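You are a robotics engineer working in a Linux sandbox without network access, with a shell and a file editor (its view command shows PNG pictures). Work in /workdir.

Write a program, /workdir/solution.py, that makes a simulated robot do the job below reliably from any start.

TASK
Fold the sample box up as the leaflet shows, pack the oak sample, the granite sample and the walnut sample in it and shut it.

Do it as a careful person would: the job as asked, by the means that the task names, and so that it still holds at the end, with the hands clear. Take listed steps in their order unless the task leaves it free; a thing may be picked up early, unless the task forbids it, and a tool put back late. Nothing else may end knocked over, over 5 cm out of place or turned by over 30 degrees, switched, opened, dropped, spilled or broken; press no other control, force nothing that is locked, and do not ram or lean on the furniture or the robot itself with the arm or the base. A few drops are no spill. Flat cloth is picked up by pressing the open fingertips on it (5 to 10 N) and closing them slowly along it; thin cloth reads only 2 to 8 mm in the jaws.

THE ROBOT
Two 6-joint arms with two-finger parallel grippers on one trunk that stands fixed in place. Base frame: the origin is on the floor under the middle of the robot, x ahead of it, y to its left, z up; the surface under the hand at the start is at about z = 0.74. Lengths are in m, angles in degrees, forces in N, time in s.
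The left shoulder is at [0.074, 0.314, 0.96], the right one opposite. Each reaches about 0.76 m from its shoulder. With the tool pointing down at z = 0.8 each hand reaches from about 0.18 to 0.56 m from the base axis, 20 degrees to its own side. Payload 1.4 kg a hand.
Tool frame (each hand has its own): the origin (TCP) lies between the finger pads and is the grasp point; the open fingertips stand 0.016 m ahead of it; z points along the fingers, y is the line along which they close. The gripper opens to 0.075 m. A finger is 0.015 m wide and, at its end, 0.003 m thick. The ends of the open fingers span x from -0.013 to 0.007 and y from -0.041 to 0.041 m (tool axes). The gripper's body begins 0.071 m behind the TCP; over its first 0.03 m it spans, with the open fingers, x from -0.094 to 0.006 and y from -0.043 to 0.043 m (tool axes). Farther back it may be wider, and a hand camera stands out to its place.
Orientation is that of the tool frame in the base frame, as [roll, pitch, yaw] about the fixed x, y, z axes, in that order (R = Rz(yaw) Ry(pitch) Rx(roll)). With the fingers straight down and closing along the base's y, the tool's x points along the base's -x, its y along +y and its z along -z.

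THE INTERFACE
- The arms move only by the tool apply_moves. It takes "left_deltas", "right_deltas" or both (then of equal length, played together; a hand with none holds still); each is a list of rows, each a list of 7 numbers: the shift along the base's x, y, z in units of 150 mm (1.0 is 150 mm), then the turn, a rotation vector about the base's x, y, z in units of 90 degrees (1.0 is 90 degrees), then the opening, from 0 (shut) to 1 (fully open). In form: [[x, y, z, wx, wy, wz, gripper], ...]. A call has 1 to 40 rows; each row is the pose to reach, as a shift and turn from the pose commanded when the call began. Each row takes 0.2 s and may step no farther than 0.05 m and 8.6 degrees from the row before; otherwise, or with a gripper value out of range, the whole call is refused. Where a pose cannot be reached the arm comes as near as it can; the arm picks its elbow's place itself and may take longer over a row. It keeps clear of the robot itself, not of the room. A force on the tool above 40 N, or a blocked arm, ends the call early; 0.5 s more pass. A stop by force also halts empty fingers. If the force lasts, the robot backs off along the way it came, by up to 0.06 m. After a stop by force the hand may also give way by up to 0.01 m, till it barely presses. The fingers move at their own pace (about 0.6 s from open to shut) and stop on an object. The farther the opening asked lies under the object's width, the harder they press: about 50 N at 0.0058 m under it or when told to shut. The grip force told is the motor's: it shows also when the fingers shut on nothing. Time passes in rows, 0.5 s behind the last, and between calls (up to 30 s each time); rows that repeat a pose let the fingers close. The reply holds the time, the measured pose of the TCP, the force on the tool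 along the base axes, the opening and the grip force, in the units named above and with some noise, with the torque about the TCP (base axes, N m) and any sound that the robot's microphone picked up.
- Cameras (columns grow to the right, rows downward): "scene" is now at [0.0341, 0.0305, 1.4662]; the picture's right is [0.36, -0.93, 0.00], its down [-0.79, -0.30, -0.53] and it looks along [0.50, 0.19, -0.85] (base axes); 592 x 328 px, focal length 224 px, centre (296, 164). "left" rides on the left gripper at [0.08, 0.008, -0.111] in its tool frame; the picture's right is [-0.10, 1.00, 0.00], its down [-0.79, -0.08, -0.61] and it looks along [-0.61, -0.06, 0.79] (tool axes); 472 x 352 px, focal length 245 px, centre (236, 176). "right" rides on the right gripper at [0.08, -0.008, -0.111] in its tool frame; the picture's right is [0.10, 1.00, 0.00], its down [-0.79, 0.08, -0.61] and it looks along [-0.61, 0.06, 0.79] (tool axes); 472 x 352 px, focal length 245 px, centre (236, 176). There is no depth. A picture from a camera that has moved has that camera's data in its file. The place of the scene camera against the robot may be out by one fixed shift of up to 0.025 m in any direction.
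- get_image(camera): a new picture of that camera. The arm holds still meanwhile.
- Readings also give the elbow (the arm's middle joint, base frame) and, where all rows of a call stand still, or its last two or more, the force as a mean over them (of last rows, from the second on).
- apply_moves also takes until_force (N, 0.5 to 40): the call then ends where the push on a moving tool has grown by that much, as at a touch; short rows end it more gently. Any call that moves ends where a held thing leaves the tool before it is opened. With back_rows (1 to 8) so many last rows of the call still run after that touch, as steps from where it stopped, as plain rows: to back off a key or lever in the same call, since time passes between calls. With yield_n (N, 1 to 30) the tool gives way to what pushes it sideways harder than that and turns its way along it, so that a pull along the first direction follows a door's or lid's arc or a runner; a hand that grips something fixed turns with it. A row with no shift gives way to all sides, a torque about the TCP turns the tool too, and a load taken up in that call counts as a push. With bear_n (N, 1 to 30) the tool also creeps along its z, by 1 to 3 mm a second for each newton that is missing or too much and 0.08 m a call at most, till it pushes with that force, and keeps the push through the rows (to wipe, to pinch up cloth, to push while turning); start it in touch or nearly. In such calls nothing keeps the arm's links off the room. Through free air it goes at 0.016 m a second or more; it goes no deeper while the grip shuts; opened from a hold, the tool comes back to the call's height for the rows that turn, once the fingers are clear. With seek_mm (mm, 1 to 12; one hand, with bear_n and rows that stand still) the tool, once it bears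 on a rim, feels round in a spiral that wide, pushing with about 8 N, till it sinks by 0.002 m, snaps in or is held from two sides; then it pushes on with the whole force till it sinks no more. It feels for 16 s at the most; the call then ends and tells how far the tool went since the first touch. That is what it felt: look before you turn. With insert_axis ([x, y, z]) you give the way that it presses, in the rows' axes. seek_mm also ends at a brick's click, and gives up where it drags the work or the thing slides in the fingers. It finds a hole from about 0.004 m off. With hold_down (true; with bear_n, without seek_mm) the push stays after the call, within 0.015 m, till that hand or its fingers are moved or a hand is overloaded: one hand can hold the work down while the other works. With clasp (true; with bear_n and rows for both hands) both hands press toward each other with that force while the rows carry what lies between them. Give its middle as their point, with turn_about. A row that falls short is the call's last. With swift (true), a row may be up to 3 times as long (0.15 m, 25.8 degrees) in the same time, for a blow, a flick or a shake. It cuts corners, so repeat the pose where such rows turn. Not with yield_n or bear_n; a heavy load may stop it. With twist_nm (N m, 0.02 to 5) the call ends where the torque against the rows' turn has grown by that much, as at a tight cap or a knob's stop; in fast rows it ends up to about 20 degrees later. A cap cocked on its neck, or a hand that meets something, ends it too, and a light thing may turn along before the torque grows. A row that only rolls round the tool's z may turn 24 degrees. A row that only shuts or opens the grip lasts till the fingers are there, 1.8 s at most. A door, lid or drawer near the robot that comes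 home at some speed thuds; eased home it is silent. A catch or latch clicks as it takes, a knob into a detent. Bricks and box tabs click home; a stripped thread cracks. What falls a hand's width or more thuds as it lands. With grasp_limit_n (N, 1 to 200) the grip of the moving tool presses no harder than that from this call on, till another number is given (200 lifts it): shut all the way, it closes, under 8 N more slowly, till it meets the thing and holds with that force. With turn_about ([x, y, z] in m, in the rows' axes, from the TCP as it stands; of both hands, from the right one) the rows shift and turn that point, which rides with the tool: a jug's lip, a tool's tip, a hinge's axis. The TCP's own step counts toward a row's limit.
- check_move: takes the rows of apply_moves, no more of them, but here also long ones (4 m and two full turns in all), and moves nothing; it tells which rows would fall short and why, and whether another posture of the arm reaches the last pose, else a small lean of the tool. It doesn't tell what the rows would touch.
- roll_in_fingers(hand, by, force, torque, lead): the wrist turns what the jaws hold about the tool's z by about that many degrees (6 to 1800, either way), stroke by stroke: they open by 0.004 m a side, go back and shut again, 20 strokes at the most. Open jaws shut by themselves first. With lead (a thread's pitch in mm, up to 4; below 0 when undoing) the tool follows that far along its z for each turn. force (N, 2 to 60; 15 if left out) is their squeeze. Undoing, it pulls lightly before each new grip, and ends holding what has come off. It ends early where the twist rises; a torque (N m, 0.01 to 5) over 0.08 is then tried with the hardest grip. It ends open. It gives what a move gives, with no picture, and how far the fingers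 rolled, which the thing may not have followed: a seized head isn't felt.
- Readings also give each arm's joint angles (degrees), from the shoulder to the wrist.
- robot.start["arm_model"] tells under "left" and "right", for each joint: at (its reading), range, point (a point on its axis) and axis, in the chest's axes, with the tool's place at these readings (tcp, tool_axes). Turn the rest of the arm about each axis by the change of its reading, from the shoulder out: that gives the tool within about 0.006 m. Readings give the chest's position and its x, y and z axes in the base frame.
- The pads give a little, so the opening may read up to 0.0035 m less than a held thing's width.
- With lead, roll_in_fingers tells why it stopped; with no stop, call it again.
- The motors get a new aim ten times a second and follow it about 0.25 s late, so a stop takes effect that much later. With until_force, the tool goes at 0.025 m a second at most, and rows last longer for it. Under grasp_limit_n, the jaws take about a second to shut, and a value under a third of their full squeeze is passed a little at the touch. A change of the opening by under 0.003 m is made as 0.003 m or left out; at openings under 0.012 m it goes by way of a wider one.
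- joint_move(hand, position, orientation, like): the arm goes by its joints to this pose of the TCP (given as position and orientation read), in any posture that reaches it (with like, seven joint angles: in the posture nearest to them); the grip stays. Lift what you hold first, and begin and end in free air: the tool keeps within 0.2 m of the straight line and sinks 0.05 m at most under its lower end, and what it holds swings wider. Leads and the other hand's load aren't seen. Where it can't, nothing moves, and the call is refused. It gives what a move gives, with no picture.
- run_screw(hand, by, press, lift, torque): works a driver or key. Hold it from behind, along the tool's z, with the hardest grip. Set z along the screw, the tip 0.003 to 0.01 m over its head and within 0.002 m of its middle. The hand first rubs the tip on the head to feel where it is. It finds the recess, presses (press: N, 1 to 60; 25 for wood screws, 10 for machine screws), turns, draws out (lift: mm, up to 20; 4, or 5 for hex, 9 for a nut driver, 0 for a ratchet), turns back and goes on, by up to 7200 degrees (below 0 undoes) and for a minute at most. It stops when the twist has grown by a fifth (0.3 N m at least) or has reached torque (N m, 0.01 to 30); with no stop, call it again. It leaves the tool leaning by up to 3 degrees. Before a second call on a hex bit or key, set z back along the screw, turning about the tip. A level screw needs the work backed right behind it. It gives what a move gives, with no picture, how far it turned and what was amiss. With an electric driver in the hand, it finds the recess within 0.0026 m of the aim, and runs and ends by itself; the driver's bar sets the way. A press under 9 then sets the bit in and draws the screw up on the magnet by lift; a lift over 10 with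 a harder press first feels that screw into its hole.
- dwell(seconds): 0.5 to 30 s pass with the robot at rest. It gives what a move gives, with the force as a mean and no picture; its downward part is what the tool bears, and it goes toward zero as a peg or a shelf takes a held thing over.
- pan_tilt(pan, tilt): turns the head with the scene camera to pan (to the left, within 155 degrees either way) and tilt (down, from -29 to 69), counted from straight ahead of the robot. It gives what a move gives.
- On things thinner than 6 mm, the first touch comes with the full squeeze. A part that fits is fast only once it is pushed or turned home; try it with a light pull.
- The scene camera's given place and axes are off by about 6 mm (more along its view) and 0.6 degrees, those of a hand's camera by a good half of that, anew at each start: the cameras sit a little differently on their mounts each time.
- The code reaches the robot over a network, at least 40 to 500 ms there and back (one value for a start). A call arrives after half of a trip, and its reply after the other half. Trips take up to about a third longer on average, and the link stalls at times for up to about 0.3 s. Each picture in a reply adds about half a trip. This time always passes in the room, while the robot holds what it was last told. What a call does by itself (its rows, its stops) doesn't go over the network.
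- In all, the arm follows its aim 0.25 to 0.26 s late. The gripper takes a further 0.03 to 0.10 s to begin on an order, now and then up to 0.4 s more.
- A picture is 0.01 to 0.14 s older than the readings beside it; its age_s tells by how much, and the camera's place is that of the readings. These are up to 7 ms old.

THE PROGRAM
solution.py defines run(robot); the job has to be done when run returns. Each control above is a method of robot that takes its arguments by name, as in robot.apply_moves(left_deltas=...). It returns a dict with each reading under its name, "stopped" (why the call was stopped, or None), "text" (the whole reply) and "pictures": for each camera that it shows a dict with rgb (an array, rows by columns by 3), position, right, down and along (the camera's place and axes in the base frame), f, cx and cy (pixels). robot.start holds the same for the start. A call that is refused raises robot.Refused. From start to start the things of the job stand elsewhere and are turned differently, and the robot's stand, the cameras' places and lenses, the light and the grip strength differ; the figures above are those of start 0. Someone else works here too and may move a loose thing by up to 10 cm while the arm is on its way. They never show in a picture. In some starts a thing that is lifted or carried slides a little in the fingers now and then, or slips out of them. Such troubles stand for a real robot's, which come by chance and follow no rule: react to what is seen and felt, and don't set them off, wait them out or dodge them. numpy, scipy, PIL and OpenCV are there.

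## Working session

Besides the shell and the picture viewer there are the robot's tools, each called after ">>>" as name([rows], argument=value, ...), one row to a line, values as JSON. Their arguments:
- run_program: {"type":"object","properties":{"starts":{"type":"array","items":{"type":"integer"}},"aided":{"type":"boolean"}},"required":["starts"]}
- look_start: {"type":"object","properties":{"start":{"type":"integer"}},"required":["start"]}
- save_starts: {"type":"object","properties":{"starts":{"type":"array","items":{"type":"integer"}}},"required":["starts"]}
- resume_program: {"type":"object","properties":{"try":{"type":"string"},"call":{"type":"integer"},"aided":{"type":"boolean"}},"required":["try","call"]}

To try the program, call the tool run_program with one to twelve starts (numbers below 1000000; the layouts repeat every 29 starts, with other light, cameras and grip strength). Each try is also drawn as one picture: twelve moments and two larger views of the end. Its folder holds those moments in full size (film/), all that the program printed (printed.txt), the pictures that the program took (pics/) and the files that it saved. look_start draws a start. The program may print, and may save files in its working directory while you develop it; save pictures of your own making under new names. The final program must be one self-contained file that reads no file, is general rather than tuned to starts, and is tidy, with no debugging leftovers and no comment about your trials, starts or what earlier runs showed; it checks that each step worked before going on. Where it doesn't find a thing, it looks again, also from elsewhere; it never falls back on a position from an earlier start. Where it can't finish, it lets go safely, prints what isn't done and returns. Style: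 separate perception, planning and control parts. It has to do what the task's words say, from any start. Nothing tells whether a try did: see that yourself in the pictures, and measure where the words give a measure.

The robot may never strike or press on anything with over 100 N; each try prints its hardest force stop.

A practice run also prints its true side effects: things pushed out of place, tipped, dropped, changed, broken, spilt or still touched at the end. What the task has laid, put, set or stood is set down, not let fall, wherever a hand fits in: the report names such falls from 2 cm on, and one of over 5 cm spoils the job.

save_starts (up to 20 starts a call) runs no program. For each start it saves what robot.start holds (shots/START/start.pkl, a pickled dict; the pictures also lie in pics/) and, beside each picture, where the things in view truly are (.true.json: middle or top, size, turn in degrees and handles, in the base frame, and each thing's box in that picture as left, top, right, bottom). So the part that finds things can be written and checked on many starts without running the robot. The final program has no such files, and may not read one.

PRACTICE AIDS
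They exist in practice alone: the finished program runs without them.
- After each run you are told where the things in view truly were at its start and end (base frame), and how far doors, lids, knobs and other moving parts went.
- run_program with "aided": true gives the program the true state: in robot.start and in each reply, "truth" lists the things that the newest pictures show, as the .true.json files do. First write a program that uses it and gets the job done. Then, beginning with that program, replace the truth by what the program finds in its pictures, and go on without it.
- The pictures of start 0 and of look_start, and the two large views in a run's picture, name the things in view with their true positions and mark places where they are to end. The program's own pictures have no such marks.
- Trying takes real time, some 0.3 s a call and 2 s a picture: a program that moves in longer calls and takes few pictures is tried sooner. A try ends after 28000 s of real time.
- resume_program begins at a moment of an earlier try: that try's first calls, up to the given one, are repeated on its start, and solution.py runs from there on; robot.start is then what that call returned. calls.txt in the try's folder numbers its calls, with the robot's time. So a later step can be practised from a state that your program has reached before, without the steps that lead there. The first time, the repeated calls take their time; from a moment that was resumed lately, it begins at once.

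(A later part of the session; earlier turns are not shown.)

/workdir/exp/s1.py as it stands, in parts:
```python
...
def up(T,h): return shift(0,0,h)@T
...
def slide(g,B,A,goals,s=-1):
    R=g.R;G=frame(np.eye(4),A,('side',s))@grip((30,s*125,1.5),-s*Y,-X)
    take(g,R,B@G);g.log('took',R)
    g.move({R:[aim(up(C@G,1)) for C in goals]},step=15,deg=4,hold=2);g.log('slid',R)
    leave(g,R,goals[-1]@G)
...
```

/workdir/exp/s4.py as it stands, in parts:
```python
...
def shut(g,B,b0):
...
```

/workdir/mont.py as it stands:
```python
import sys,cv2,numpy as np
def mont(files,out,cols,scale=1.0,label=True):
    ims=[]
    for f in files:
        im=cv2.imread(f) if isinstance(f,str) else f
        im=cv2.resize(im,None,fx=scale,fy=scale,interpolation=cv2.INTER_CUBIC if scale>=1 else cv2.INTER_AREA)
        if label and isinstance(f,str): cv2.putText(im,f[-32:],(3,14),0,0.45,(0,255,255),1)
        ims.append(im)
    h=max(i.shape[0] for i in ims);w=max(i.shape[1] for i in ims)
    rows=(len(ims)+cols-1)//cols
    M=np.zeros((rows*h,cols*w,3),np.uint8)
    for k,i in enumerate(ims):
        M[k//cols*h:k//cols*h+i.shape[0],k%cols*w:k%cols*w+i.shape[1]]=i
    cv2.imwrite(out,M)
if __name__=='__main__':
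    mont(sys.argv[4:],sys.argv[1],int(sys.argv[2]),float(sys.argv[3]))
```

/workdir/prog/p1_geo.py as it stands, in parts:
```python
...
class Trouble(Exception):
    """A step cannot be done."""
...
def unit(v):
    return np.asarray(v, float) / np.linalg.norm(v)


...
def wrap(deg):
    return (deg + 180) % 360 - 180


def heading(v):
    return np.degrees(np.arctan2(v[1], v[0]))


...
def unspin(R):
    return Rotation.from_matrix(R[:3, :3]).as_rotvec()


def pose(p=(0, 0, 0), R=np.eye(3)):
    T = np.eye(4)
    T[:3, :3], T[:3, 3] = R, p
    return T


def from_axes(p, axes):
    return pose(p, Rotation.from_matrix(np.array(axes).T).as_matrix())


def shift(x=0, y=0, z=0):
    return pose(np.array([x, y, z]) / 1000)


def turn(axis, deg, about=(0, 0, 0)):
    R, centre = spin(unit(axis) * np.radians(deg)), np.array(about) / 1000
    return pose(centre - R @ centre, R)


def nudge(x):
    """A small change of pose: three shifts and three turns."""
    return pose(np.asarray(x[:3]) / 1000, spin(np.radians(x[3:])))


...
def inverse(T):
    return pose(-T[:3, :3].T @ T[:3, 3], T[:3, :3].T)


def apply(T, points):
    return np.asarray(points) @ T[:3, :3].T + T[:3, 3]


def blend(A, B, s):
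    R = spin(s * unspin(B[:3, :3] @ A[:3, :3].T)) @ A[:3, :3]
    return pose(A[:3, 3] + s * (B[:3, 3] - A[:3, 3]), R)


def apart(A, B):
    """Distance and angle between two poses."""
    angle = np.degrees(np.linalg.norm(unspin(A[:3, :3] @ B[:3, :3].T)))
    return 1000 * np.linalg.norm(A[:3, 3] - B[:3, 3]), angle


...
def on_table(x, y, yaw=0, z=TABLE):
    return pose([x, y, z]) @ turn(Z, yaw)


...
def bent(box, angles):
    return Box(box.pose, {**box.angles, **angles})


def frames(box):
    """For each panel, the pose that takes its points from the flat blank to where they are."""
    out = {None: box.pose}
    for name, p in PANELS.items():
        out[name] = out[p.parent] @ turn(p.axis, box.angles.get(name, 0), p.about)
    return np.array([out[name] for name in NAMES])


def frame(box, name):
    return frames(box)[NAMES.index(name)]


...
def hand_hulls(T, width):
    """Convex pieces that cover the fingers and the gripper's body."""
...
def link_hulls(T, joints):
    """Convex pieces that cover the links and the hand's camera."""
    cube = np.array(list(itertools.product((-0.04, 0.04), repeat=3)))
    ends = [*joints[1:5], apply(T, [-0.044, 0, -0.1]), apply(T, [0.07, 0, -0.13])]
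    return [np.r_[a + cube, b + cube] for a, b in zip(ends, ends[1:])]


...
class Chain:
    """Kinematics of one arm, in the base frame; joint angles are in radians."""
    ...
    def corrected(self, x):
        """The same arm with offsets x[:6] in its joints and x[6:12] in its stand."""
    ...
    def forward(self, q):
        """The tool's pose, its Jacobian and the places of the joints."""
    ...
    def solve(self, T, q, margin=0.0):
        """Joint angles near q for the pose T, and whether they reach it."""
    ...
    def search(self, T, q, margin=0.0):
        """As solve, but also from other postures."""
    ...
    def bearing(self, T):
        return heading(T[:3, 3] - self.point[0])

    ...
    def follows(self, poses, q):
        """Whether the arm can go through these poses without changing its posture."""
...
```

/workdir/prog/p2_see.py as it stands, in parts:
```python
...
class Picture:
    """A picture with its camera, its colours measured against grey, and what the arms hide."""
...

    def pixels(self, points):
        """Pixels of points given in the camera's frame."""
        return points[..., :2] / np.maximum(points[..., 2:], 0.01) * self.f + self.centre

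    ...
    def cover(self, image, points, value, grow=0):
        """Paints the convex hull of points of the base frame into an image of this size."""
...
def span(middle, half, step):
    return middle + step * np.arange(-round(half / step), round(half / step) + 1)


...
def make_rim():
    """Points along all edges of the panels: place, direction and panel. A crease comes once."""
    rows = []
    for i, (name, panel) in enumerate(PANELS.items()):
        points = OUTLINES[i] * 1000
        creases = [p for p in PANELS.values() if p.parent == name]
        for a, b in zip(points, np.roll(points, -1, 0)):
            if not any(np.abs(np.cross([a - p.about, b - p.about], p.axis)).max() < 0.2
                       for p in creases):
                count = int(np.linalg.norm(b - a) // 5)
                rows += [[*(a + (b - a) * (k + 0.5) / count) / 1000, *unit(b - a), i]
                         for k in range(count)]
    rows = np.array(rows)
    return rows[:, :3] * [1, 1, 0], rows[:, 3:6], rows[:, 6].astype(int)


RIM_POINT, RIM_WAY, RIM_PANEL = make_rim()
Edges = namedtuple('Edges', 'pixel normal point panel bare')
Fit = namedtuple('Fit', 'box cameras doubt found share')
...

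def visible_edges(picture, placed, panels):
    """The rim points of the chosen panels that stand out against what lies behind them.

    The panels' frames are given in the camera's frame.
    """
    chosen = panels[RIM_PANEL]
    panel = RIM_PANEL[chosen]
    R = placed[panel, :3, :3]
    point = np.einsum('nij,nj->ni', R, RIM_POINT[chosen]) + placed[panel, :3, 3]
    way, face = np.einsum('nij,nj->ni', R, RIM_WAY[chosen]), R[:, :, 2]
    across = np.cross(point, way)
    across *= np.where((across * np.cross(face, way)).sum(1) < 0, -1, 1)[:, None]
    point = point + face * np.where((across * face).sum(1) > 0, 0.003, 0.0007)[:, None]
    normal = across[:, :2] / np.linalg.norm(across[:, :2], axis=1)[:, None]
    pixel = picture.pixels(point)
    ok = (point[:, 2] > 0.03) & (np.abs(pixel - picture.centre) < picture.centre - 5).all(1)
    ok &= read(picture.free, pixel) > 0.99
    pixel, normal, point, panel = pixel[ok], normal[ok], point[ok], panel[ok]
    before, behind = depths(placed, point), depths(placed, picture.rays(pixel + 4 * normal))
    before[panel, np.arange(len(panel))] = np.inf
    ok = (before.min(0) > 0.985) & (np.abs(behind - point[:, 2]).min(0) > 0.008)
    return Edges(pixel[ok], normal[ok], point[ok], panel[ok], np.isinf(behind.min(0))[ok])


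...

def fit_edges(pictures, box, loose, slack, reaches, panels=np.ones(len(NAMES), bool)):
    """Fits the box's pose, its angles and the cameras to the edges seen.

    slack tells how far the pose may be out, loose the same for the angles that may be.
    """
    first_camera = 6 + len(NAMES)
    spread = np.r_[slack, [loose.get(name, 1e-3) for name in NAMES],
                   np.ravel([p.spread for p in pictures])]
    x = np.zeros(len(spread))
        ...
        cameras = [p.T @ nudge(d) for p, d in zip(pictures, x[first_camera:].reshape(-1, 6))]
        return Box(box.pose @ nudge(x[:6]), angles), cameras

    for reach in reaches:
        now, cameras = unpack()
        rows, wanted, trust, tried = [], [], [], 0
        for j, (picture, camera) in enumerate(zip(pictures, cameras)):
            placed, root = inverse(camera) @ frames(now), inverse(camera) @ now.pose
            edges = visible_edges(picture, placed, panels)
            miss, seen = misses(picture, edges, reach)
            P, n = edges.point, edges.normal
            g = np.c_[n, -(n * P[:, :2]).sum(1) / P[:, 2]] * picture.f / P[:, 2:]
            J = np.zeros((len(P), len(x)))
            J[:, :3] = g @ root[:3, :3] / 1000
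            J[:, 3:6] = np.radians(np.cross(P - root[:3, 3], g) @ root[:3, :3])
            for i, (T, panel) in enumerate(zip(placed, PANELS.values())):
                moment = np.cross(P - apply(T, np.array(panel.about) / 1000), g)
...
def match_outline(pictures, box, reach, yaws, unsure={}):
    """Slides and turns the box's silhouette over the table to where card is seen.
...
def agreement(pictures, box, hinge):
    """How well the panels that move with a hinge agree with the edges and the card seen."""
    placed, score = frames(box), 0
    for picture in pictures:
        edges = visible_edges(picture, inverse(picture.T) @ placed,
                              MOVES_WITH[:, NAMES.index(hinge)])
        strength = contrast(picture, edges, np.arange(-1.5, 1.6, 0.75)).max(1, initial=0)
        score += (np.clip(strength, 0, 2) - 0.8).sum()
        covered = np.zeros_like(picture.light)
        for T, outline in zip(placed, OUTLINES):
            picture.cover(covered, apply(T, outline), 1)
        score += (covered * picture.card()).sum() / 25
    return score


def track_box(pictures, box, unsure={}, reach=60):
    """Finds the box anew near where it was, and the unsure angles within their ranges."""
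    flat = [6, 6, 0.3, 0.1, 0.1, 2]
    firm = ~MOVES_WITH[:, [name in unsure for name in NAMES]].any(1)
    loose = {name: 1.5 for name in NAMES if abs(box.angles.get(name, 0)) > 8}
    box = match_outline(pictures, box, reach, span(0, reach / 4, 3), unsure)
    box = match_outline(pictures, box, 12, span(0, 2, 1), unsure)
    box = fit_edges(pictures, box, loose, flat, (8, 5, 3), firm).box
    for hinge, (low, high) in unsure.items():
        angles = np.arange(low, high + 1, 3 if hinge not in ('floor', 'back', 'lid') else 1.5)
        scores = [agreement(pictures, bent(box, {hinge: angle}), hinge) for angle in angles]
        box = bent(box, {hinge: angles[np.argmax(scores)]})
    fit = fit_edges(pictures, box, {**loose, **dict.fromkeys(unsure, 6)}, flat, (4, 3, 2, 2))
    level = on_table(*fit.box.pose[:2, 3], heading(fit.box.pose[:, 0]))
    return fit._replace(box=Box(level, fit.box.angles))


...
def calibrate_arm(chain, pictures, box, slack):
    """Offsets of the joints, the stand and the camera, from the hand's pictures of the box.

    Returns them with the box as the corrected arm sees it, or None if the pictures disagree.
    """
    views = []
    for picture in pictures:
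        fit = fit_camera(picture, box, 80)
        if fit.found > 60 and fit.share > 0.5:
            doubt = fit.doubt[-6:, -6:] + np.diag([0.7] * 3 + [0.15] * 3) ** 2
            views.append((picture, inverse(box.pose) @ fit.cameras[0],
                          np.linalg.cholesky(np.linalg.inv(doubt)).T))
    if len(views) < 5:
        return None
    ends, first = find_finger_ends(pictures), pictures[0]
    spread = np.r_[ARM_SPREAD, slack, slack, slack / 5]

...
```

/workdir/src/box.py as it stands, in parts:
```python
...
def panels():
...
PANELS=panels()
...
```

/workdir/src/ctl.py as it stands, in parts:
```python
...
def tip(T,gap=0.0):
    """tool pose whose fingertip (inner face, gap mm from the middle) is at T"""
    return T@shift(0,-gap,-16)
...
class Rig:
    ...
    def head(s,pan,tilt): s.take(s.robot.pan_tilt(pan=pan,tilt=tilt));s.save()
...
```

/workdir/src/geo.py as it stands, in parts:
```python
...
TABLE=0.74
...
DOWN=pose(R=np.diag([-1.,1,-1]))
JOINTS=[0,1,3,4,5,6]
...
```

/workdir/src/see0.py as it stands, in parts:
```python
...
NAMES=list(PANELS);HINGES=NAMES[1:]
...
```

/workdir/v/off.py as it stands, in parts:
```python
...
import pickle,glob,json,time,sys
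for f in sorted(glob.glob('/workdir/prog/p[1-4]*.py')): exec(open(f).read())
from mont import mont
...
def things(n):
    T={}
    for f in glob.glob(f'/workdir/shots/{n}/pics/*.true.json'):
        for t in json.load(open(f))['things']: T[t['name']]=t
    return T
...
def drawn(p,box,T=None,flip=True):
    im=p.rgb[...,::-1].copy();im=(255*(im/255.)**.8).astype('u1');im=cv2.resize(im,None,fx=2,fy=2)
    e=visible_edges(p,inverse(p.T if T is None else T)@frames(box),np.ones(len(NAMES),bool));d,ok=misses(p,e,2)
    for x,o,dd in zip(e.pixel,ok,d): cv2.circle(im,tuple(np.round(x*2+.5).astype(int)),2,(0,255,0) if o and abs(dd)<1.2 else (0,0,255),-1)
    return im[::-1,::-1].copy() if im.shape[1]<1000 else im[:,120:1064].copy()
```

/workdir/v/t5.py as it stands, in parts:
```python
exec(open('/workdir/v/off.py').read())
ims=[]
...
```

```bash
cd /workdir; python3 - <<'P'
import re
s=open('prog/p2_see.py').read()
s=s.replace('''    """Points along all edges of the panels: place, direction and panel. A crease comes once."""
    rows = []
    for i, (name, panel) in enumerate(PANELS.items()):
        points = OUTLINES[i] * 1000
        creases = [p for p in PANELS.values() if p.parent == name]
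        for a, b in zip(points, np.roll(points, -1, 0)):
            if not any(np.abs(np.cross([a - p.about, b - p.about], p.axis)).max() < 0.2
                       for p in creases):
                count = int(np.linalg.norm(b - a) // 5)
                rows += [[*(a + (b - a) * (k + 0.5) / count) / 1000, *unit(b - a), i]
                         for k in range(count)]
    rows = np.array(rows)
    return rows[:, :3] * [1, 1, 0], rows[:, 3:6], rows[:, 6].astype(int)


RIM_POINT, RIM_WAY, RIM_PANEL = make_rim()
''','''    """Points along the panels' edges: place, direction, panel and whether on its own crease."""
    def on_crease(ends, panel):
        return np.abs(np.cross(ends - panel.about, panel.axis)).max() < 0.2

    rows = []
    for i, (name, panel) in enumerate(PANELS.items()):
        points = OUTLINES[i] * 1000
        for ends in np.stack([points, np.roll(points, -1, 0)], 1):
            if not any(on_crease(ends, p) for p in PANELS.values() if p.parent == name):
                way = ends[1] - ends[0]
                count = int(np.linalg.norm(way) // 5)
                rows += [[*(ends[0] + way * (k + 0.5) / count) / 1000, *unit(way), i,
                          on_crease(ends, panel)] for k in range(count)]
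    rows = np.array(rows)
    return rows[:, :3] * [1, 1, 0], rows[:, 3:6], rows[:, 6].astype(int), rows[:, 7] > 0


RIM_POINT, RIM_WAY, RIM_PANEL, RIM_CREASE = make_rim()
''')
s=s.replace('''def visible_edges(picture, placed, panels):
    """The rim points of the chosen panels that stand out against what lies behind them.

    The panels' frames are given in the camera's frame.
    """
    chosen = panels[RIM_PANEL]
''','''def visible_edges(picture, camera, box, panels):
    """The rim points of the chosen panels that stand out against what lies behind them."""
    placed = inverse(camera) @ frames(box)
    folded = np.array([abs(box.angles.get(name, 0)) > 30 for name in NAMES])
    chosen = panels[RIM_PANEL] & (folded[RIM_PANEL] | ~RIM_CREASE)
''')
s=s.replace("edges = visible_edges(picture, placed, panels)","edges = visible_edges(picture, camera, now, panels)")
s=s.replace('''        edges = visible_edges(picture, inverse(picture.T) @ placed,
                              MOVES_WITH[:, NAMES.index(hinge)])''','''        edges = visible_edges(picture, picture.T, box, MOVES_WITH[:, NAMES.index(hinge)])''')
s=s.replace('''def track_box(pictures, box, unsure={}, reach=60):
    """Finds the box anew near where it was, and the unsure angles within their ranges."""
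    flat = [6, 6, 0.3, 0.1, 0.1, 2]
    firm = ~MOVES_WITH[:, [name in unsure for name in NAMES]].any(1)
    loose = {name: 1.5 for name in NAMES if abs(box.angles.get(name, 0)) > 8}
    box = match_outline(pictures, box, reach, span(0, reach / 4, 3), unsure)
    box = match_outline(pictures, box, 12, span(0, 2, 1), unsure)
    box = fit_edges(pictures, box, loose, flat, (8, 5, 3), firm).box
    for hinge, (low, high) in unsure.items():
        angles = np.arange(low, high + 1, 3 if hinge not in ('floor', 'back', 'lid') else 1.5)
        scores = [agreement(pictures, bent(box, {hinge: angle}), hinge) for angle in angles]
        box = bent(box, {hinge: angles[np.argmax(scores)]})
    fit = fit_edges(pictures, box, {**loose, **dict.fromkeys(unsure, 6)}, flat, (4, 3, 2, 2))
    level = on_table(*fit.box.pose[:2, 3], heading(fit.box.pose[:, 0]))
    return fit._replace(box=Box(level, fit.box.angles))
''','''def refit_box(pictures, box, slack, reaches, unsure=(), panels=ALL_PANELS):
    """Fits the box, standing on the table, to the edges near where they are expected."""
    loose = {name: 1.5 for name in NAMES if abs(box.angles.get(name, 0)) > 8}
    loose.update(dict.fromkeys(unsure, 6))
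    fit = fit_edges(pictures, box, loose, [slack, slack, 0.3, 0.1, 0.1, slack / 3], reaches, panels)
    level = on_table(*fit.box.pose[:2, 3], heading(fit.box.pose[:, 0]))
    return fit._replace(box=Box(level, fit.box.angles))


def track_box(pictures, box, unsure={}, reach=120):
    """Finds the box anew near where it was, and the unsure angles within their ranges."""
    firm = ~MOVES_WITH[:, [name in unsure for name in NAMES]].any(1)
    box = match_outline(pictures, box, reach, span(0, reach / 4, 3), unsure)
    box = match_outline(pictures, box, 12, span(0, 2, 1), unsure)
    box = refit_box(pictures, box, 6, (8, 5, 3), panels=firm).box
    for hinge, (low, high) in unsure.items():
        angles = np.arange(low, high + 1, 1.5 if hinge in ('floor', 'back', 'lid') else 3)
        scores = [agreement(pictures, bent(box, {hinge: angle}), hinge) for angle in angles]
        box = bent(box, {hinge: angles[np.argmax(scores)]})
    return refit_box(pictures, box, 6, (4, 3, 2, 2), unsure)


def convincing(fit):
    return fit.found > 50 and fit.share > 0.5
''')
s=s.replace("def fit_edges(pictures, box, loose, slack, reaches, panels=np.ones(len(NAMES), bool)):","def fit_edges(pictures, box, loose, slack, reaches, panels=ALL_PANELS):")
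s=s.replace("Edges = namedtuple(","ALL_PANELS = np.ones(len(NAMES), bool)\nEdges = namedtuple(")
s=s.replace("        if fit.found > 60 and fit.share > 0.5:","        if convincing(fit):")
open('prog/p2_see.py','w').write(s)
o=open('v/off.py').read()
o=o.replace("visible_edges(p,inverse(p.T if T is None else T)@frames(box),np.ones(len(NAMES),bool))","visible_edges(p,p.T if T is None else T,box,ALL_PANELS)").replace("p[1-4]*.py","p[1-5]*.py")
open('v/off.py','w').write(o)
P
cat > prog/p4_plan.py <<'E'
# ---------------------------------------------------------------------------------------------
# Planning: each planner yields plans, best first. A plan is a list of strokes that begins and
# ends in free air. An aim tells the tool's pose, its opening and the load that it is to exert.
# ---------------------------------------------------------------------------------------------

NOTHING = np.zeros(3)
HARDEST = 200
Aim = namedtuple('Aim', 'T width force torque', defaults=(NOTHING, NOTHING))
Stroke = namedtuple('Stroke', 'aims step hold squeeze', defaults=(25, 1, HARDEST))
ramp = np.interp


def attitude(yaw=0, lean=0, pitch=0):
    """The hand pointing down: lean rolls it about its x, pitch points it away from its camera."""
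    return turn(Z, yaw) @ turn(X, lean) @ turn(Y, -pitch) @ DOWN


def pointing(point, bearing, lean):
    """The hand at a point, leaning so that it points along a bearing, its camera to the side."""
    return pose(point) @ turn(Z, bearing) @ turn(Y, -lean) @ attitude(90)


def tilted(chain, T, deg, about=None):
    """A pose tilted about a point so that the hand comes nearer to the shoulder."""
    about = T[:3, 3] if about is None else about
    return turn(np.cross(Z, chain.inward(T)), deg, 1000 * about) @ T


def tips(T, width=0, force=NOTHING, torque=NOTHING, finger=0):
    """The aim that puts the middle of the fingertips at T, or the inner face of one finger."""
    tool = T @ shift(0, -finger * width / 2, -TIP)
    return Aim(tool, width, force, torque + np.cross(T[:3, 3] - tool[:3, 3], force))


def lifted(aim, height):
    return Aim(up(aim.T, height), aim.width)


def first_within_reach(chain, q, plans):
    for plan in plans:
        poses = [aim.T for stroke in plan for aim in stroke.aims]
        if chain.follows(poses, q):
            return plan
    raise Trouble('the hand cannot get there')


def aloft(chain, q, aim, height):
    """An aim above the given one with the fingertips at least so high over the table."""
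    T = up(aim.T, max(0, height - 1000 * (apply(aim.T, [0, 0, TIP / 1000])[2] - TABLE)))
    for pull, tilt in ((0, 0), (20, 0), (40, 0), (60, 10), (90, 15), (120, 25), (160, 30)):
        over = tilted(chain, pose(pull / 1000 * chain.inward(T)) @ T, tilt)
        if chain.follows([over], q):
            return Aim(over, aim.width)
    return Aim(aim.T, aim.width)


# --- looking ---

PARK = {'left': pose([0.26, 0.3, 1.0]) @ attitude(),
        'right': pose([0.27, -0.46, 1.0]) @ attitude(-37)}
CAMERA = np.array([0.08, 0, -0.111])
HEAD_VIEWS = [(-25, 55), (-10, 60), (-40, 50), (-25, 66), (0, 50)]
# Tool poses for calibration, from the point looked at: x, y, z, yaw, lean and pitch.
CALIBRATION_VIEWS = {
    'right': [(-60, 0, 260, 0, 0, -8), (-60, 0, 130, 0, 0, 0), (-30, -130, 100, 0, 55, 25),
              (-60, -50, 100, -40, -10, 10), (0, 40, 140, -85, 0, 0), (0, 60, 250, -80, 0, -5),
              (-20, 110, 110, 0, -50, 30), (60, -30, 130, 30, 10, 30), (20, 0, 150, 10, 25, 5),
              (0, -60, 140, 85, 0, 0), (-20, -70, 250, 75, 0, -5)],
    'left': [(-60, 180, 220, -60, 0, 10), (-40, 130, 140, -60, 0, 25), (-60, 100, 110, -90, 0, 30),
             (-60, 100, 100, -140, 35, 0), (0, 140, 130, -100, 20, 35), (40, 130, 110, -50, 0, 45),
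             (-100, 80, 120, -20, -30, 15), (-100, 60, 100, 0, -35, 10), (20, 130, 110, 30, -45, 0)]}


def calibration_views(chain, point, view):
    T = pose(point) @ shift(*view[:3]) @ attitude(*view[3:])
    for pull in (0, 0.03, 0.06, 0.09):
        yield [Stroke([Aim(pose(pull * chain.inward(T)) @ T, OPEN)])]


def survey_views(chain, point, bearing, height=370):
    """Views of a point from high up, looking along a bearing or against it, the jaws shut."""
    for tilt, aside in itertools.product((0, 8, 16, 24, 32), (0, 20, -20)):
        own = chain.bearing(pose(point))
        for yaw in sorted((bearing + aside, bearing + aside + 180), key=lambda a: abs(wrap(a - own))):
            camera = pose(point) @ turn(Z, yaw) @ shift(-0.4 * height, 0, height) @ attitude(pitch=-8)
            yield [Stroke([Aim(tilted(chain, camera @ pose(-CAMERA), tilt, point), 0)])]


# --- folding a flap that hangs on a panel on the table ---

class Pinch:
    """Folds a flap by closing the jaws across its crease.

    One finger is the anchor: it presses the panel on the table. The other catches the flap's edge
    and drives it up and over, while the hand leans so that the edge does not have to slide.
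    """
    MOST_LEAN = 32

    def __init__(self, name, start, wanted):
        panel = PANELS[name]
        self.name, self.start = name, max(start, 0)
        self.outward = np.cross(Z, panel.axis)
        self.width = max((np.array(panel.outline) - panel.about[:2]) @ self.outward[:2])
        self.anchor = min(70 - self.width * cos(self.start), self.width + 5)
        self.top = next((a for a in np.arange(self.start, wanted) if self.barred(a)), wanted)

    def edge(self, angle, along=None):
        """Where the flap's edge, or other points along it, lie from the anchor's tip."""
        along = self.width if along is None else along
        return np.array([self.anchor + along * cos(angle) + 1.5 * sin(angle),
                         along * sin(angle) - 1.5 - 1.5 * cos(angle)])

    def sticking_lean(self, angle):
        edge, depth = self.edge(min(angle, 125)), max(self.edge(self.start)[1], 0)
        return heading(edge) - np.degrees(np.arcsin(depth / np.linalg.norm(edge)))

    def lean(self, angle):
        least = ramp(angle, [70, 125], [0, self.MOST_LEAN])
        return np.clip(self.sticking_lean(angle), least, self.MOST_LEAN)

    def barred(self, angle):
        """Whether the edge would jam on the driving finger or meet the anchor."""
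        lean = self.lean(angle)
        if self.start < 10:
            return angle >= 50
        jams = self.sticking_lean(angle) > self.MOST_LEAN + 2 and angle - lean < 45
        return jams or self.edge(angle) @ [cos(lean), sin(lean)] < 2

    def gap(self, angle):
        lean = self.lean(angle)
        points = self.edge(angle, np.linspace(0, self.width, 200)).T - [0, 2.5 * sin(lean)]
        between = points @ [-sin(lean), cos(lean)] >= 0
        between[-1] = True
        return (points @ [cos(lean), sin(lean)])[between].max()

    def plans(self, box, middle, flip):
        """middle is the place along the crease; flip tells on which side the camera is."""
        panel = PANELS[self.name]
        for side, pitch, along in itertools.product((flip, -flip), (0, 10, 20, 30), (0, -20, -40)):
            at = np.array(panel.about) * [1, 1, 0] + (middle + along) * np.abs(panel.axis)
            crease = box.pose @ pose(at / 1000, np.c_[panel.axis, self.outward, Z])
            yield self.plan(crease, side, pitch)

    def plan(self, crease, flip, pitch):
        def jaws(lean, width, press=0, push=0, torque=0, height=0):
            T = (crease @ shift(0, -self.anchor - 2.5, 3 + height) @ turn(X, lean)
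                 @ attitude(90 - 90 * flip, 0, pitch) @ shift(-7 * np.sign(pitch), 2.5 * flip))
            return tips(T, width, -press * Z - push * crease[:3, 1], torque * crease[:3, 0], -flip)

        def at(angle, lead, share=1, torque=0):
            lean, gap = self.lean(angle), self.gap(angle)
            aim = jaws(lean, gap - min(lead, 2.5) * (angle > 100), share * ramp(lean, [10, 30], [28, 23]),
                       share * ramp(angle, [100, 160], [5, 2.5]), torque)
            return aim._replace(width=np.clip(gap - lead, 0, OPEN))

        flat = self.start < 10
        first, torque, squeeze = self.lean(self.start), -0.3 * flat, 18 if flat else 12
        angles = np.linspace(self.start, self.top, int((self.top - self.start) / 4.5) + 2)[1:]
        early = [a for a in angles if a - self.lean(a) < 62]
        late = angles[len(early):]
        last = self.lean(self.top / 2)
        back = zip(np.linspace(self.top, self.top / 2, 9)[1:], np.linspace(0.9, 0.4, 8))
        return [
            Stroke([jaws(first, OPEN, height=55), jaws(first, OPEN, height=8), jaws(first, OPEN),
                    jaws(first, OPEN, 28, torque=torque)], 12),
            Stroke([*(jaws(first, 72, 28, torque=torque)._replace(width=w) for w in (70, 65)),
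                    at(self.start, 12, torque=torque)], hold=4, squeeze=squeeze),
            Stroke([at(a, 12, torque=ramp(a, [0, 15, 70], [0, 0.2, 0])) for a in early],
                   hold=2, squeeze=squeeze),
            Stroke([at(a, ramp(a, [late[0], late[0] + 25], [12, 2.5])) for a in late], hold=4),
            Stroke([*(at(a, 0, share) for a, share in back), jaws(last, OPEN, 8), jaws(last, OPEN),
                    jaws(last, OPEN, height=55)])]


# --- holding and moving the box ---

def hold_plans(chain, box):
    """Presses the lid on the table with the shut fingers."""
    for lean, u in itertools.product((30, 40, 50), (250, 265)):
        point = apply(box.pose, [u / 1000, 0, 0.004])
        T = pointing(point, chain.bearing(pose(point)), lean)
        yield [Stroke([tips(up(T, 70)), tips(up(T, 8)), tips(T), tips(T, force=-10 * Z)], 15)]


def take_strokes(grip, width=30):
    return [Stroke([tips(up(grip @ shift(z=-50), 20), width), tips(grip @ shift(z=-50), width),
                    tips(grip, width)]),
            Stroke([tips(grip, w) for w in (width / 2, 0)], hold=4)]


def leave_strokes(grip, width=30):
    return [Stroke([tips(grip, width)], hold=3), Stroke([tips(grip @ shift(z=-60), width)])]


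def slide_plans(box, goal):
    """Takes the box by its far side wall and slides it to a pose.

    It is turned a little short of its goal, so that the lid sweeps clear of the other things.
    """
    wall = inverse(box.pose) @ frame(box, ('side', -1))
    yaw = heading(box.pose[:, 0])
    for short, pitch in itertools.product((0.06, 0.03, 0), (0, 15, 30)):
        grip = wall @ pose([0.03, -0.125, 0.0015], np.c_[-X, Z, Y]) @ turn(Y, pitch)
        x, y = goal[:2, 3] - [0, short * (yaw < 70)]
        way = [on_table(x, y, yaw), on_table(x, y, heading(goal[:, 0])), goal]
        yield [*take_strokes(box.pose @ grip),
               Stroke([tips(up(T @ grip, 1)) for T in way], 12, 2), *leave_strokes(goal @ grip)]


def tray_grip(box, tipped):
    """The grip on the far side wall when the tray is tipped so far about its back crease."""
    return box.pose @ turn(Y, tipped, BACK_CREASE) @ shift(-10, -101.5, 16) @ attitude(pitch=35)


def twisted(box, deg, about):
    return Box(box.pose @ turn(Z, deg, about), box.angles)


def back_wall_plans(box, top):
    """Creases the back wall by tipping the tray up over the lid, and lets it come back."""
    def tipping(angle, share=1):
        now = twisted(start, (before + after) * angle / 90, BACK_CREASE)
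        return tips(tray_grip(now, angle), 0, -3 * share * Z,
                    0.3 * share * min(angle / 20, 1) * now.pose[:3, 1])

    rest = 0.44 * top
    twists = itertools.product((0, 5, 10, 15, 20), (0, 10, 20, 30, 40))
    for before, after in sorted(twists, key=lambda t: 2 * t[0] + t[1]):
        start = twisted(box, -before, (-10, -101.5, 0))
        back = [tipping(a, (a - rest) / (top - rest)) for a in np.linspace(top, rest, 13)]
        yield [*take_strokes(tray_grip(start, box.angles.get('floor', 0)), 40),
               Stroke([tipping(a) for a in np.arange(box.angles.get('floor', 0), top, 4)] + back[:1],
                      hold=12),
               Stroke(back, hold=2), *leave_strokes(back[-1].T @ shift(z=TIP))]


def carry_plans(box, goal):
    """Takes the tray by its far side wall, levels it and sets it down at a pose."""
    tipped, there = box.angles.get('floor', 0), Box(goal, {})
    for twist in (0, 5, 10, 15, 20):
        start = twisted(box, -twist, (-10, -101.5, 0))
        lower = [tips(tray_grip(start, a)) for a in np.linspace(tipped, min(tipped, 10), 6)]
        over = tips(up(tray_grip(there, min(tipped, 6)), 10))
        yield [*take_strokes(tray_grip(start, tipped), 40), Stroke(lower),
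               Stroke([lifted(lower[-1], 6), over, tips(tray_grip(there, 0), force=-2 * Z)], 15, 2),
               *leave_strokes(tray_grip(there, 0))]


# --- the ears and the front wall ---

def ear_plans(chain, box, name, top):
    """One finger sweeps the ear inward and pinches it against its side wall."""
    radius, end, s = 42, 1 if name[0] == 'back ear' else -1, name[1]
    start, wall = box.angles.get(name, 0), frame(box, ('side', s))
    crease = wall @ from_axes(np.array([end * 73.2, s * 127, 1.5]) / 1000,
                              [-end * X, np.cross(-s * Y, -end * X), -s * Y])
    finger = np.sign(crease[:3, 1] @ wall[:3, 2])

    def at(angle, tilt, clear=7, share=1):
        along = -radius * cos(angle) - 1.5 * sin(angle)
        inward = radius * sin(angle) - 1.5 * cos(angle) - ramp(angle, [60, 95], [6, 0])
        across = cos(angle) * ramp(clear, [0, 3], [angle < 90, 1])
        force = share * 0.026 * max(angle - start + 10, 0) * (
            sin(angle) * crease[:3, 0] + across * wall[:3, 2])
        T = tilted(chain, crease @ shift(along - 7, finger * inward), tilt)
        return tips(T, max(inward + 1.5 + clear, 4), force, finger=finger)

    for tilt in (0, 4, 8, 12, 16, 20):
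        first, last = at(start - 14, tilt, share=0), at(80, tilt, 8, 0)
        back = zip(np.linspace(top - 10, 95, 6), np.linspace(0.8, 0, 6))
        yield [Stroke([lifted(first, 50), first]),
               Stroke([at(a, tilt, ramp(a, [110, 140], [7, 0])) for a in np.linspace(start, top, 22)],
                      hold=4),
               Stroke([*(at(a, tilt, -1.5, share) for a, share in back), last, lifted(last, 50)])]


def front_grip(box, u, z, lean=0):
    """The jaws across the front wall, with the camera toward the robot."""
    return box.pose @ shift(u, 0, z) @ attitude(-90, lean, ramp(lean, [0, 20], [8, 22]))


def roll_plans(box):
    """One finger lifts the front wall by the inner wall's edge and rolls that into the tray."""
    R = box.pose[:3, :3]

    def on_face(front, top, inner, radius, normal, along, lean=20, width=60, thick=0, depth=0):
        face = frame(Box(np.eye(4), {'front': front, 'top': top, 'inner': inner}), 'inner')
        u, _, z = 1000 * apply(face, [-(132.4 + radius) / 1000, 0, 0])
        T = front_grip(box, u, z, lean) @ shift(-7 * (depth == 0), -thick, depth)
        return tips(T, width, R @ (normal * face[:3, 2] - along * face[:3, 0]), finger=1)

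    def on_edge(front, normal, along, out=0):
        return on_face(front, min(0.4 * front, 12), min(0.4 * front, 10), 48 + out, normal, along,
                       thick=5.5, depth=12)

    def inside(u, z, lean, width, push, press):
        return tips(front_grip(box, u, z, lean), width, R @ [push, 0, -press], finger=1)

    first, home = on_edge(0, 0, 0, 15), front_grip(box, -73.1, 8)
    lift = [on_edge(a, ramp(a, [0, 25, 65], [0, 1.5, 3]), -ramp(a, [0, 25, 45, 65], [5.5, 5, 2, 0]))
            for a in range(3, 64, 3)]
    stand = [on_face(a, 12, 10, 36, 3.5, 0, thick=2.5) for a in (70, 77, 84, 90)]
    bend = [on_face(91, a, 12, 36, ramp(a, [14, 25], [5, 6.5]), 0, thick=ramp(a, [12, 60], [2.5, 1]))
            for a in (16, 24, 32, 40, 48, 56)]
    yield [Stroke([lifted(first, 70), first, on_edge(0, 0, 0), on_edge(0, 0, -5.5)], 15, 2),
           Stroke(lift, 8), Stroke(stand + bend, 8),
           Stroke([on_face(90, 63, 12, 35, 7, -1, 18, 56), on_face(87, 72, 12, 35, 7, -1, 14, 50)], 8),
           Stroke([inside(-43, 50, 6, 42, 0.5, 8), inside(-44, 40, 0, 38, -1.5, 8)], 8),
           Stroke([inside(-45, 20, 0, 37, -3, 7), inside(-45, 7, 0, 37, -3, 4)], 8),
           Stroke([tips(home, 6, -3 * Z), tips(home, 0, -3 * Z)], 3, 5), *leave_strokes(home, 40)]


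def seat_plans(box):
    """Squeezes the rolled wall and drags its inner leaf down."""
    high, low = front_grip(box, -73.1, 15), front_grip(box, -73.1, 5)
    yield [*take_strokes(high), Stroke([tips(high, 0, -12 * Z)], hold=5, squeeze=14),
           Stroke([tips(low, 0, -12 * Z)], 3, 3, 14), Stroke([tips(low)], squeeze=14),
           *leave_strokes(low)]


def click_plans(box, aside):
    """Presses on the top of the rolled wall, so that its tabs go home."""
    T = box.pose @ shift(-72, aside, 54) @ attitude(-30)
    yield [Stroke([tips(up(T, 40)), tips(T)], 12),
           *(Stroke([tips(T, force=-press * Z)], hold=3) for press in (8, 16, 28)),
           Stroke([tips(T), tips(up(T, 40))])]


E
cat > prog/p5_ctl.py <<'E'
# ---------------------------------------------------------------------------------------------
# Control
# ---------------------------------------------------------------------------------------------

STIFFNESS = np.array([80, 80, 80, 11, 11, 10])
FRICTION_LAG = np.radians([0.3, 0.7, 0.5, 0.4, 0.55, 0.45])
Row = namedtuple('Row', 'command aim q way')


class Halted(Trouble):
    """A move has ended early."""


class Arm:
    """Turns aims into commands that allow for the arm's offsets, softness and friction."""

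    def __init__(self, name, start):
        self.name = name
        chest = from_axes(start['chest position'], start['chest axes'])
        self.nominal = self.chain = Chain(start['arm_model'][name], chest)
        self.mount, self.bias, self.squeeze, self.adrift = None, np.zeros(6), HARDEST, False
        self.read(start)
        self.last = Row(self.told, Aim(self.T, self.width), self.q, np.zeros(6))

    def read(self, reply):
        def reading(name):
            return np.array(reply[f'{self.name}_{name}'])

        R = Rotation.from_euler('xyz', reading('orientation'), degrees=True).as_matrix()
        self.told = pose(reading('position'), R)
        self.load = np.r_[reading('ft_force'), reading('wrist_torque')]
        self.width = 1000 * float(reading('gripper_width'))
        self.q = self.nominal.solve(self.told, np.radians(reading('joint angles'))[JOINTS])[0]
        self.T, self.J, self.joints = self.chain.forward(self.q)

    def correct(self, offsets):
        self.chain, self.mount = self.nominal.corrected(offsets), nudge(offsets[12:])
        self.T, self.J, self.joints = self.chain.forward(self.q)
        aim = self.last.aim._replace(T=self.chain.forward(self.last.q)[0])
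        self.last = self.last._replace(aim=aim)

    def lose_track(self, stopped):
        """Starts anew from the readings, after a move that has not gone as commanded."""
        sprung = self.nominal.forward(self.q - self.J.T @ self.load / STIFFNESS)[0]
        self.last = Row(self.told if stopped else sprung, Aim(self.T, self.last.aim.width), self.q,
                        self.last.way)
        self.adrift = True

    def regain_track(self):
        """At rest in free air, tells the true command from how far the tool is off its aim."""
        wanted, command = self.nominal.forward(self.last.q)[0], self.last.command
        R = self.told[:3, :3] @ wanted[:3, :3].T @ command[:3, :3]
        command = pose(command[:3, 3] + self.told[:3, 3] - wanted[:3, 3], R)
        self.last, self.adrift = self.last._replace(command=command), False

    def rows_to(self, before, aim, q):
        way = np.clip(before.way + 3 * (q - before.q) / FRICTION_LAG, -1, 1)
        bend = self.chain.forward(q)[1].T @ np.r_[aim.force, aim.torque] / STIFFNESS
        joints = q + self.bias + way * FRICTION_LAG + bend
        command = self.nominal.forward(np.clip(joints, *(self.chain.range + [0.005, -0.005]).T))[0]
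        count = int(np.ceil(max(1, *np.divide(apart(command, before.command), (48, 8.4)))))
        return [Row(blend(before.command, command, (k + 1) / count), aim, q, way) for k in range(count)]

    def straight_rows(self, aims, step):
        rows = [self.last]
        for aim in aims:
            start = rows[-1].aim
            sizes = (*apart(aim.T, start.T), np.linalg.norm(aim.force - start.force))
            count = int(np.ceil(max(1, *np.divide(sizes, (step, min(7, 0.4 * step + 2), 6))) - 1e-6))
            for s in np.arange(1, count + 1) / count:
                between = Aim(blend(start.T, aim.T, s),
                              *(a + s * (b - a) for a, b in zip(start[1:], aim[1:])))
                q, reached = self.chain.solve(between.T, rows[-1].q, 0.02)
                if not reached:
                    raise Halted(f'the {self.name} hand cannot follow its path')
                rows += self.rows_to(rows[-1], between, q)
        return rows[1:]

    def swing_rows(self, aim):
        start = self.last.q
        goal, reached = self.chain.search(aim.T, start, 0.02)
        if not reached:
            raise Halted(f'the {self.name} hand cannot get there')
        count = int(max(1, np.abs(goal - start).max() / 0.1, apart(aim.T, self.last.aim.T)[0] / 40))
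        rows = [self.last]
        for q in np.linspace(start, goal, count + 1)[1:]:
            rows += self.rows_to(rows[-1], Aim(self.chain.forward(q)[0], aim.width), q)
        return rows[1:]

    def deltas(self, rows):
        sent = self.last.command
        return [[*((row.command - sent)[:3, 3] / 0.15).tolist(),
                 *(unspin(row.command[:3, :3] @ sent[:3, :3].T) / (np.pi / 2)).tolist(),
                 float(np.clip(row.aim.width / OPEN, 0, 1))] for row in rows]

    def reach(self, plans):
        return first_within_reach(self.chain, self.last.q, plans)


class Rig:
    """The robot's two arms, its cameras and its microphone."""

    def __init__(self, robot):
        self.robot = robot
        self.arms = self.left, self.right = Arm('left', robot.start), Arm('right', robot.start)
        self.greys, self.head_error, self.sounds = {}, None, ''

    def call(self, control, **arguments):
        try:
            reply = getattr(self.robot, control)(**arguments)
        except self.robot.Refused as refusal:
            raise Halted(str(refusal)) from None
        if 'left_position' in reply:
            for arm in self.arms:
                arm.read(reply)
        self.sounds += ''.join(line for line in reply['text'].splitlines() if 'heard' in line)
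        return reply

    def picture(self, arm=None):
        """A picture from the camera on an arm, or from the one on the head."""
        camera = arm.name if arm else 'scene'
        picture = Picture(self.call('get_image', camera=camera)['pictures'][camera],
                          self.greys.get(camera))
        self.greys[camera] = picture.grey
        if arm:
            picture.q, picture.mount = arm.q, inverse(arm.told) @ picture.T
            picture.T = arm.T @ picture.mount @ (np.eye(4) if arm.mount is None else arm.mount)
        elif self.head_error is None:
            picture.spread = np.array([15] * 3 + [0.5] * 3)
        else:
            picture.correct(self.head_error)
        for other in self.arms:
            hulls = hand_hulls(other.T, other.width)
            for hull in hulls + ([] if other is arm else link_hulls(other.T, other.joints)):
                picture.cover(picture.free, hull, 0, 8 if other.mount is None else 3)
        return picture

    def play(self, rows, hold=1, squeeze=HARDEST):
        """Plays rows for one arm or both, and holds the last one."""
        count = max(map(len, rows.values())) + hold
        rows = {arm: own + own[-1:] * (count - len(own)) for arm, own in rows.items()}
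        for first in range(0, count, 40):
            part = {arm: own[first:first + 40] for arm, own in rows.items()}
            arguments = {f'{arm.name}_deltas': arm.deltas(own) for arm, own in part.items()}
            if any(arm.squeeze != squeeze for arm in part):
                arguments['grasp_limit_n'] = squeeze
            reply = self.call('apply_moves', **arguments)
            for arm, own in part.items():
                arm.last, arm.squeeze = own[-1], squeeze
            short = [arm for arm in part if f'{arm.name} hand out of reach' in reply['text']]
            for arm in self.arms if reply['stopped'] else short:
                arm.lose_track(reply['stopped'])
            if reply['stopped'] or short:
                raise Halted(reply['stopped'] or 'a hand has fallen short')

    def move(self, paths, step=25, hold=1, squeeze=HARDEST):
        self.play({arm: arm.straight_rows(aims, step) for arm, aims in paths.items()}, hold, squeeze)

    def perform(self, arm, plan):
        for stroke in plan:
            if stroke.aims:
                self.move({arm: stroke.aims}, *stroke[1:])

    def swing(self, arm, aim):
        arm.bias = np.zeros(6)
        self.play({arm: arm.swing_rows(aim)}, 1 + 2 * arm.adrift)
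        if arm.adrift:
            arm.regain_track()
            self.move({arm: [aim]})

    def settle(self, arm):
        """Takes out what the arm, at rest in free air, is still off its aim."""
        arm.bias = arm.bias + arm.last.q - arm.q
        self.move({arm: [arm.last.aim]})

    def rise(self, arm, height):
        over = aloft(arm.chain, arm.last.q, arm.last.aim, height)
        if apart(over.T, arm.last.aim.T)[0] > 5:
            self.move({arm: [over]}, 40, 0)

    def travel(self, arm, aim, height):
        """Takes the hand to an aim, passing everything with its tips so high over the table."""
        self.rise(arm, height)
        over = aloft(arm.chain, arm.last.q, aim, height)
        self.swing(arm, over)
        if apart(over.T, aim.T)[0] > 0.5:
            self.move({arm: [aim]}, 30)

    def park(self, arm, height):
        if apart(arm.last.aim.T, PARK[arm.name])[0] > 20:
            self.travel(arm, Aim(PARK[arm.name], arm.last.aim.width), height)

    def back_off(self, arm):
        """Opens the jaws a little and draws the hand back along its fingers."""
        T, width = arm.last.aim.T, min(arm.width + 12, OPEN)
        self.move({arm: [Aim(T, width)]}, hold=3)
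        self.move({arm: [Aim(up(T @ shift(z=-40), 15), width)]}, 12)


E
python3 - <<'P'
s=open('/workdir/prog/p2_see.py').read()
s=s.replace('''    def pixels(self, points):
''','''    def error(self, true_camera):
        """The camera's shift in the base frame and its turn on its mount."""
        return true_camera[:3, 3] - self.T[:3, 3], self.T[:3, :3].T @ true_camera[:3, :3]

    def correct(self, error):
        self.T = pose(error[0]) @ self.T @ pose(R=error[1])
        self.spread = np.array([2] * 3 + [0.2] * 3)

    def pixels(self, points):
''',1)
open('/workdir/prog/p2_see.py','w').write(s)
P
```

```text
(no output)
```

```bash
cd /workdir; wc -l prog/*; grep -n "def correct\|def error\|def refit_box\|def convincing" prog/p2_see.py; tail -8 prog/p5_ctl.py; tail -8 prog/p4_plan.py; python3 -c "exec(open('v/off.py').read()); print('ok')"
```

```text
  289 prog/p1_geo.py
  383 prog/p2_see.py
  328 prog/p4_plan.py
  199 prog/p5_ctl.py
 1199 total
24:    def error(self, true_camera):
28:    def correct(self, error):
287:def refit_box(pictures, box, slack, reaches, unsure=(), panels=ALL_PANELS):
309:def convincing(fit):

    def back_off(self, arm):
        """Opens the jaws a little and draws the hand back along its fingers."""
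        T, width = arm.last.aim.T, min(arm.width + 12, OPEN)
        self.move({arm: [Aim(T, width)]}, hold=3)
        self.move({arm: [Aim(up(T @ shift(z=-40), 15), width)]}, 12)


def click_plans(box, aside):
    """Presses on the top of the rolled wall, so that its tabs go home."""
    T = box.pose @ shift(-72, aside, 54) @ attitude(-30)
    yield [Stroke([tips(up(T, 40)), tips(T)], 12),
           *(Stroke([tips(T, force=-press * Z)], hold=3) for press in (8, 16, 28)),
           Stroke([tips(T), tips(up(T, 40))])]


ok
```

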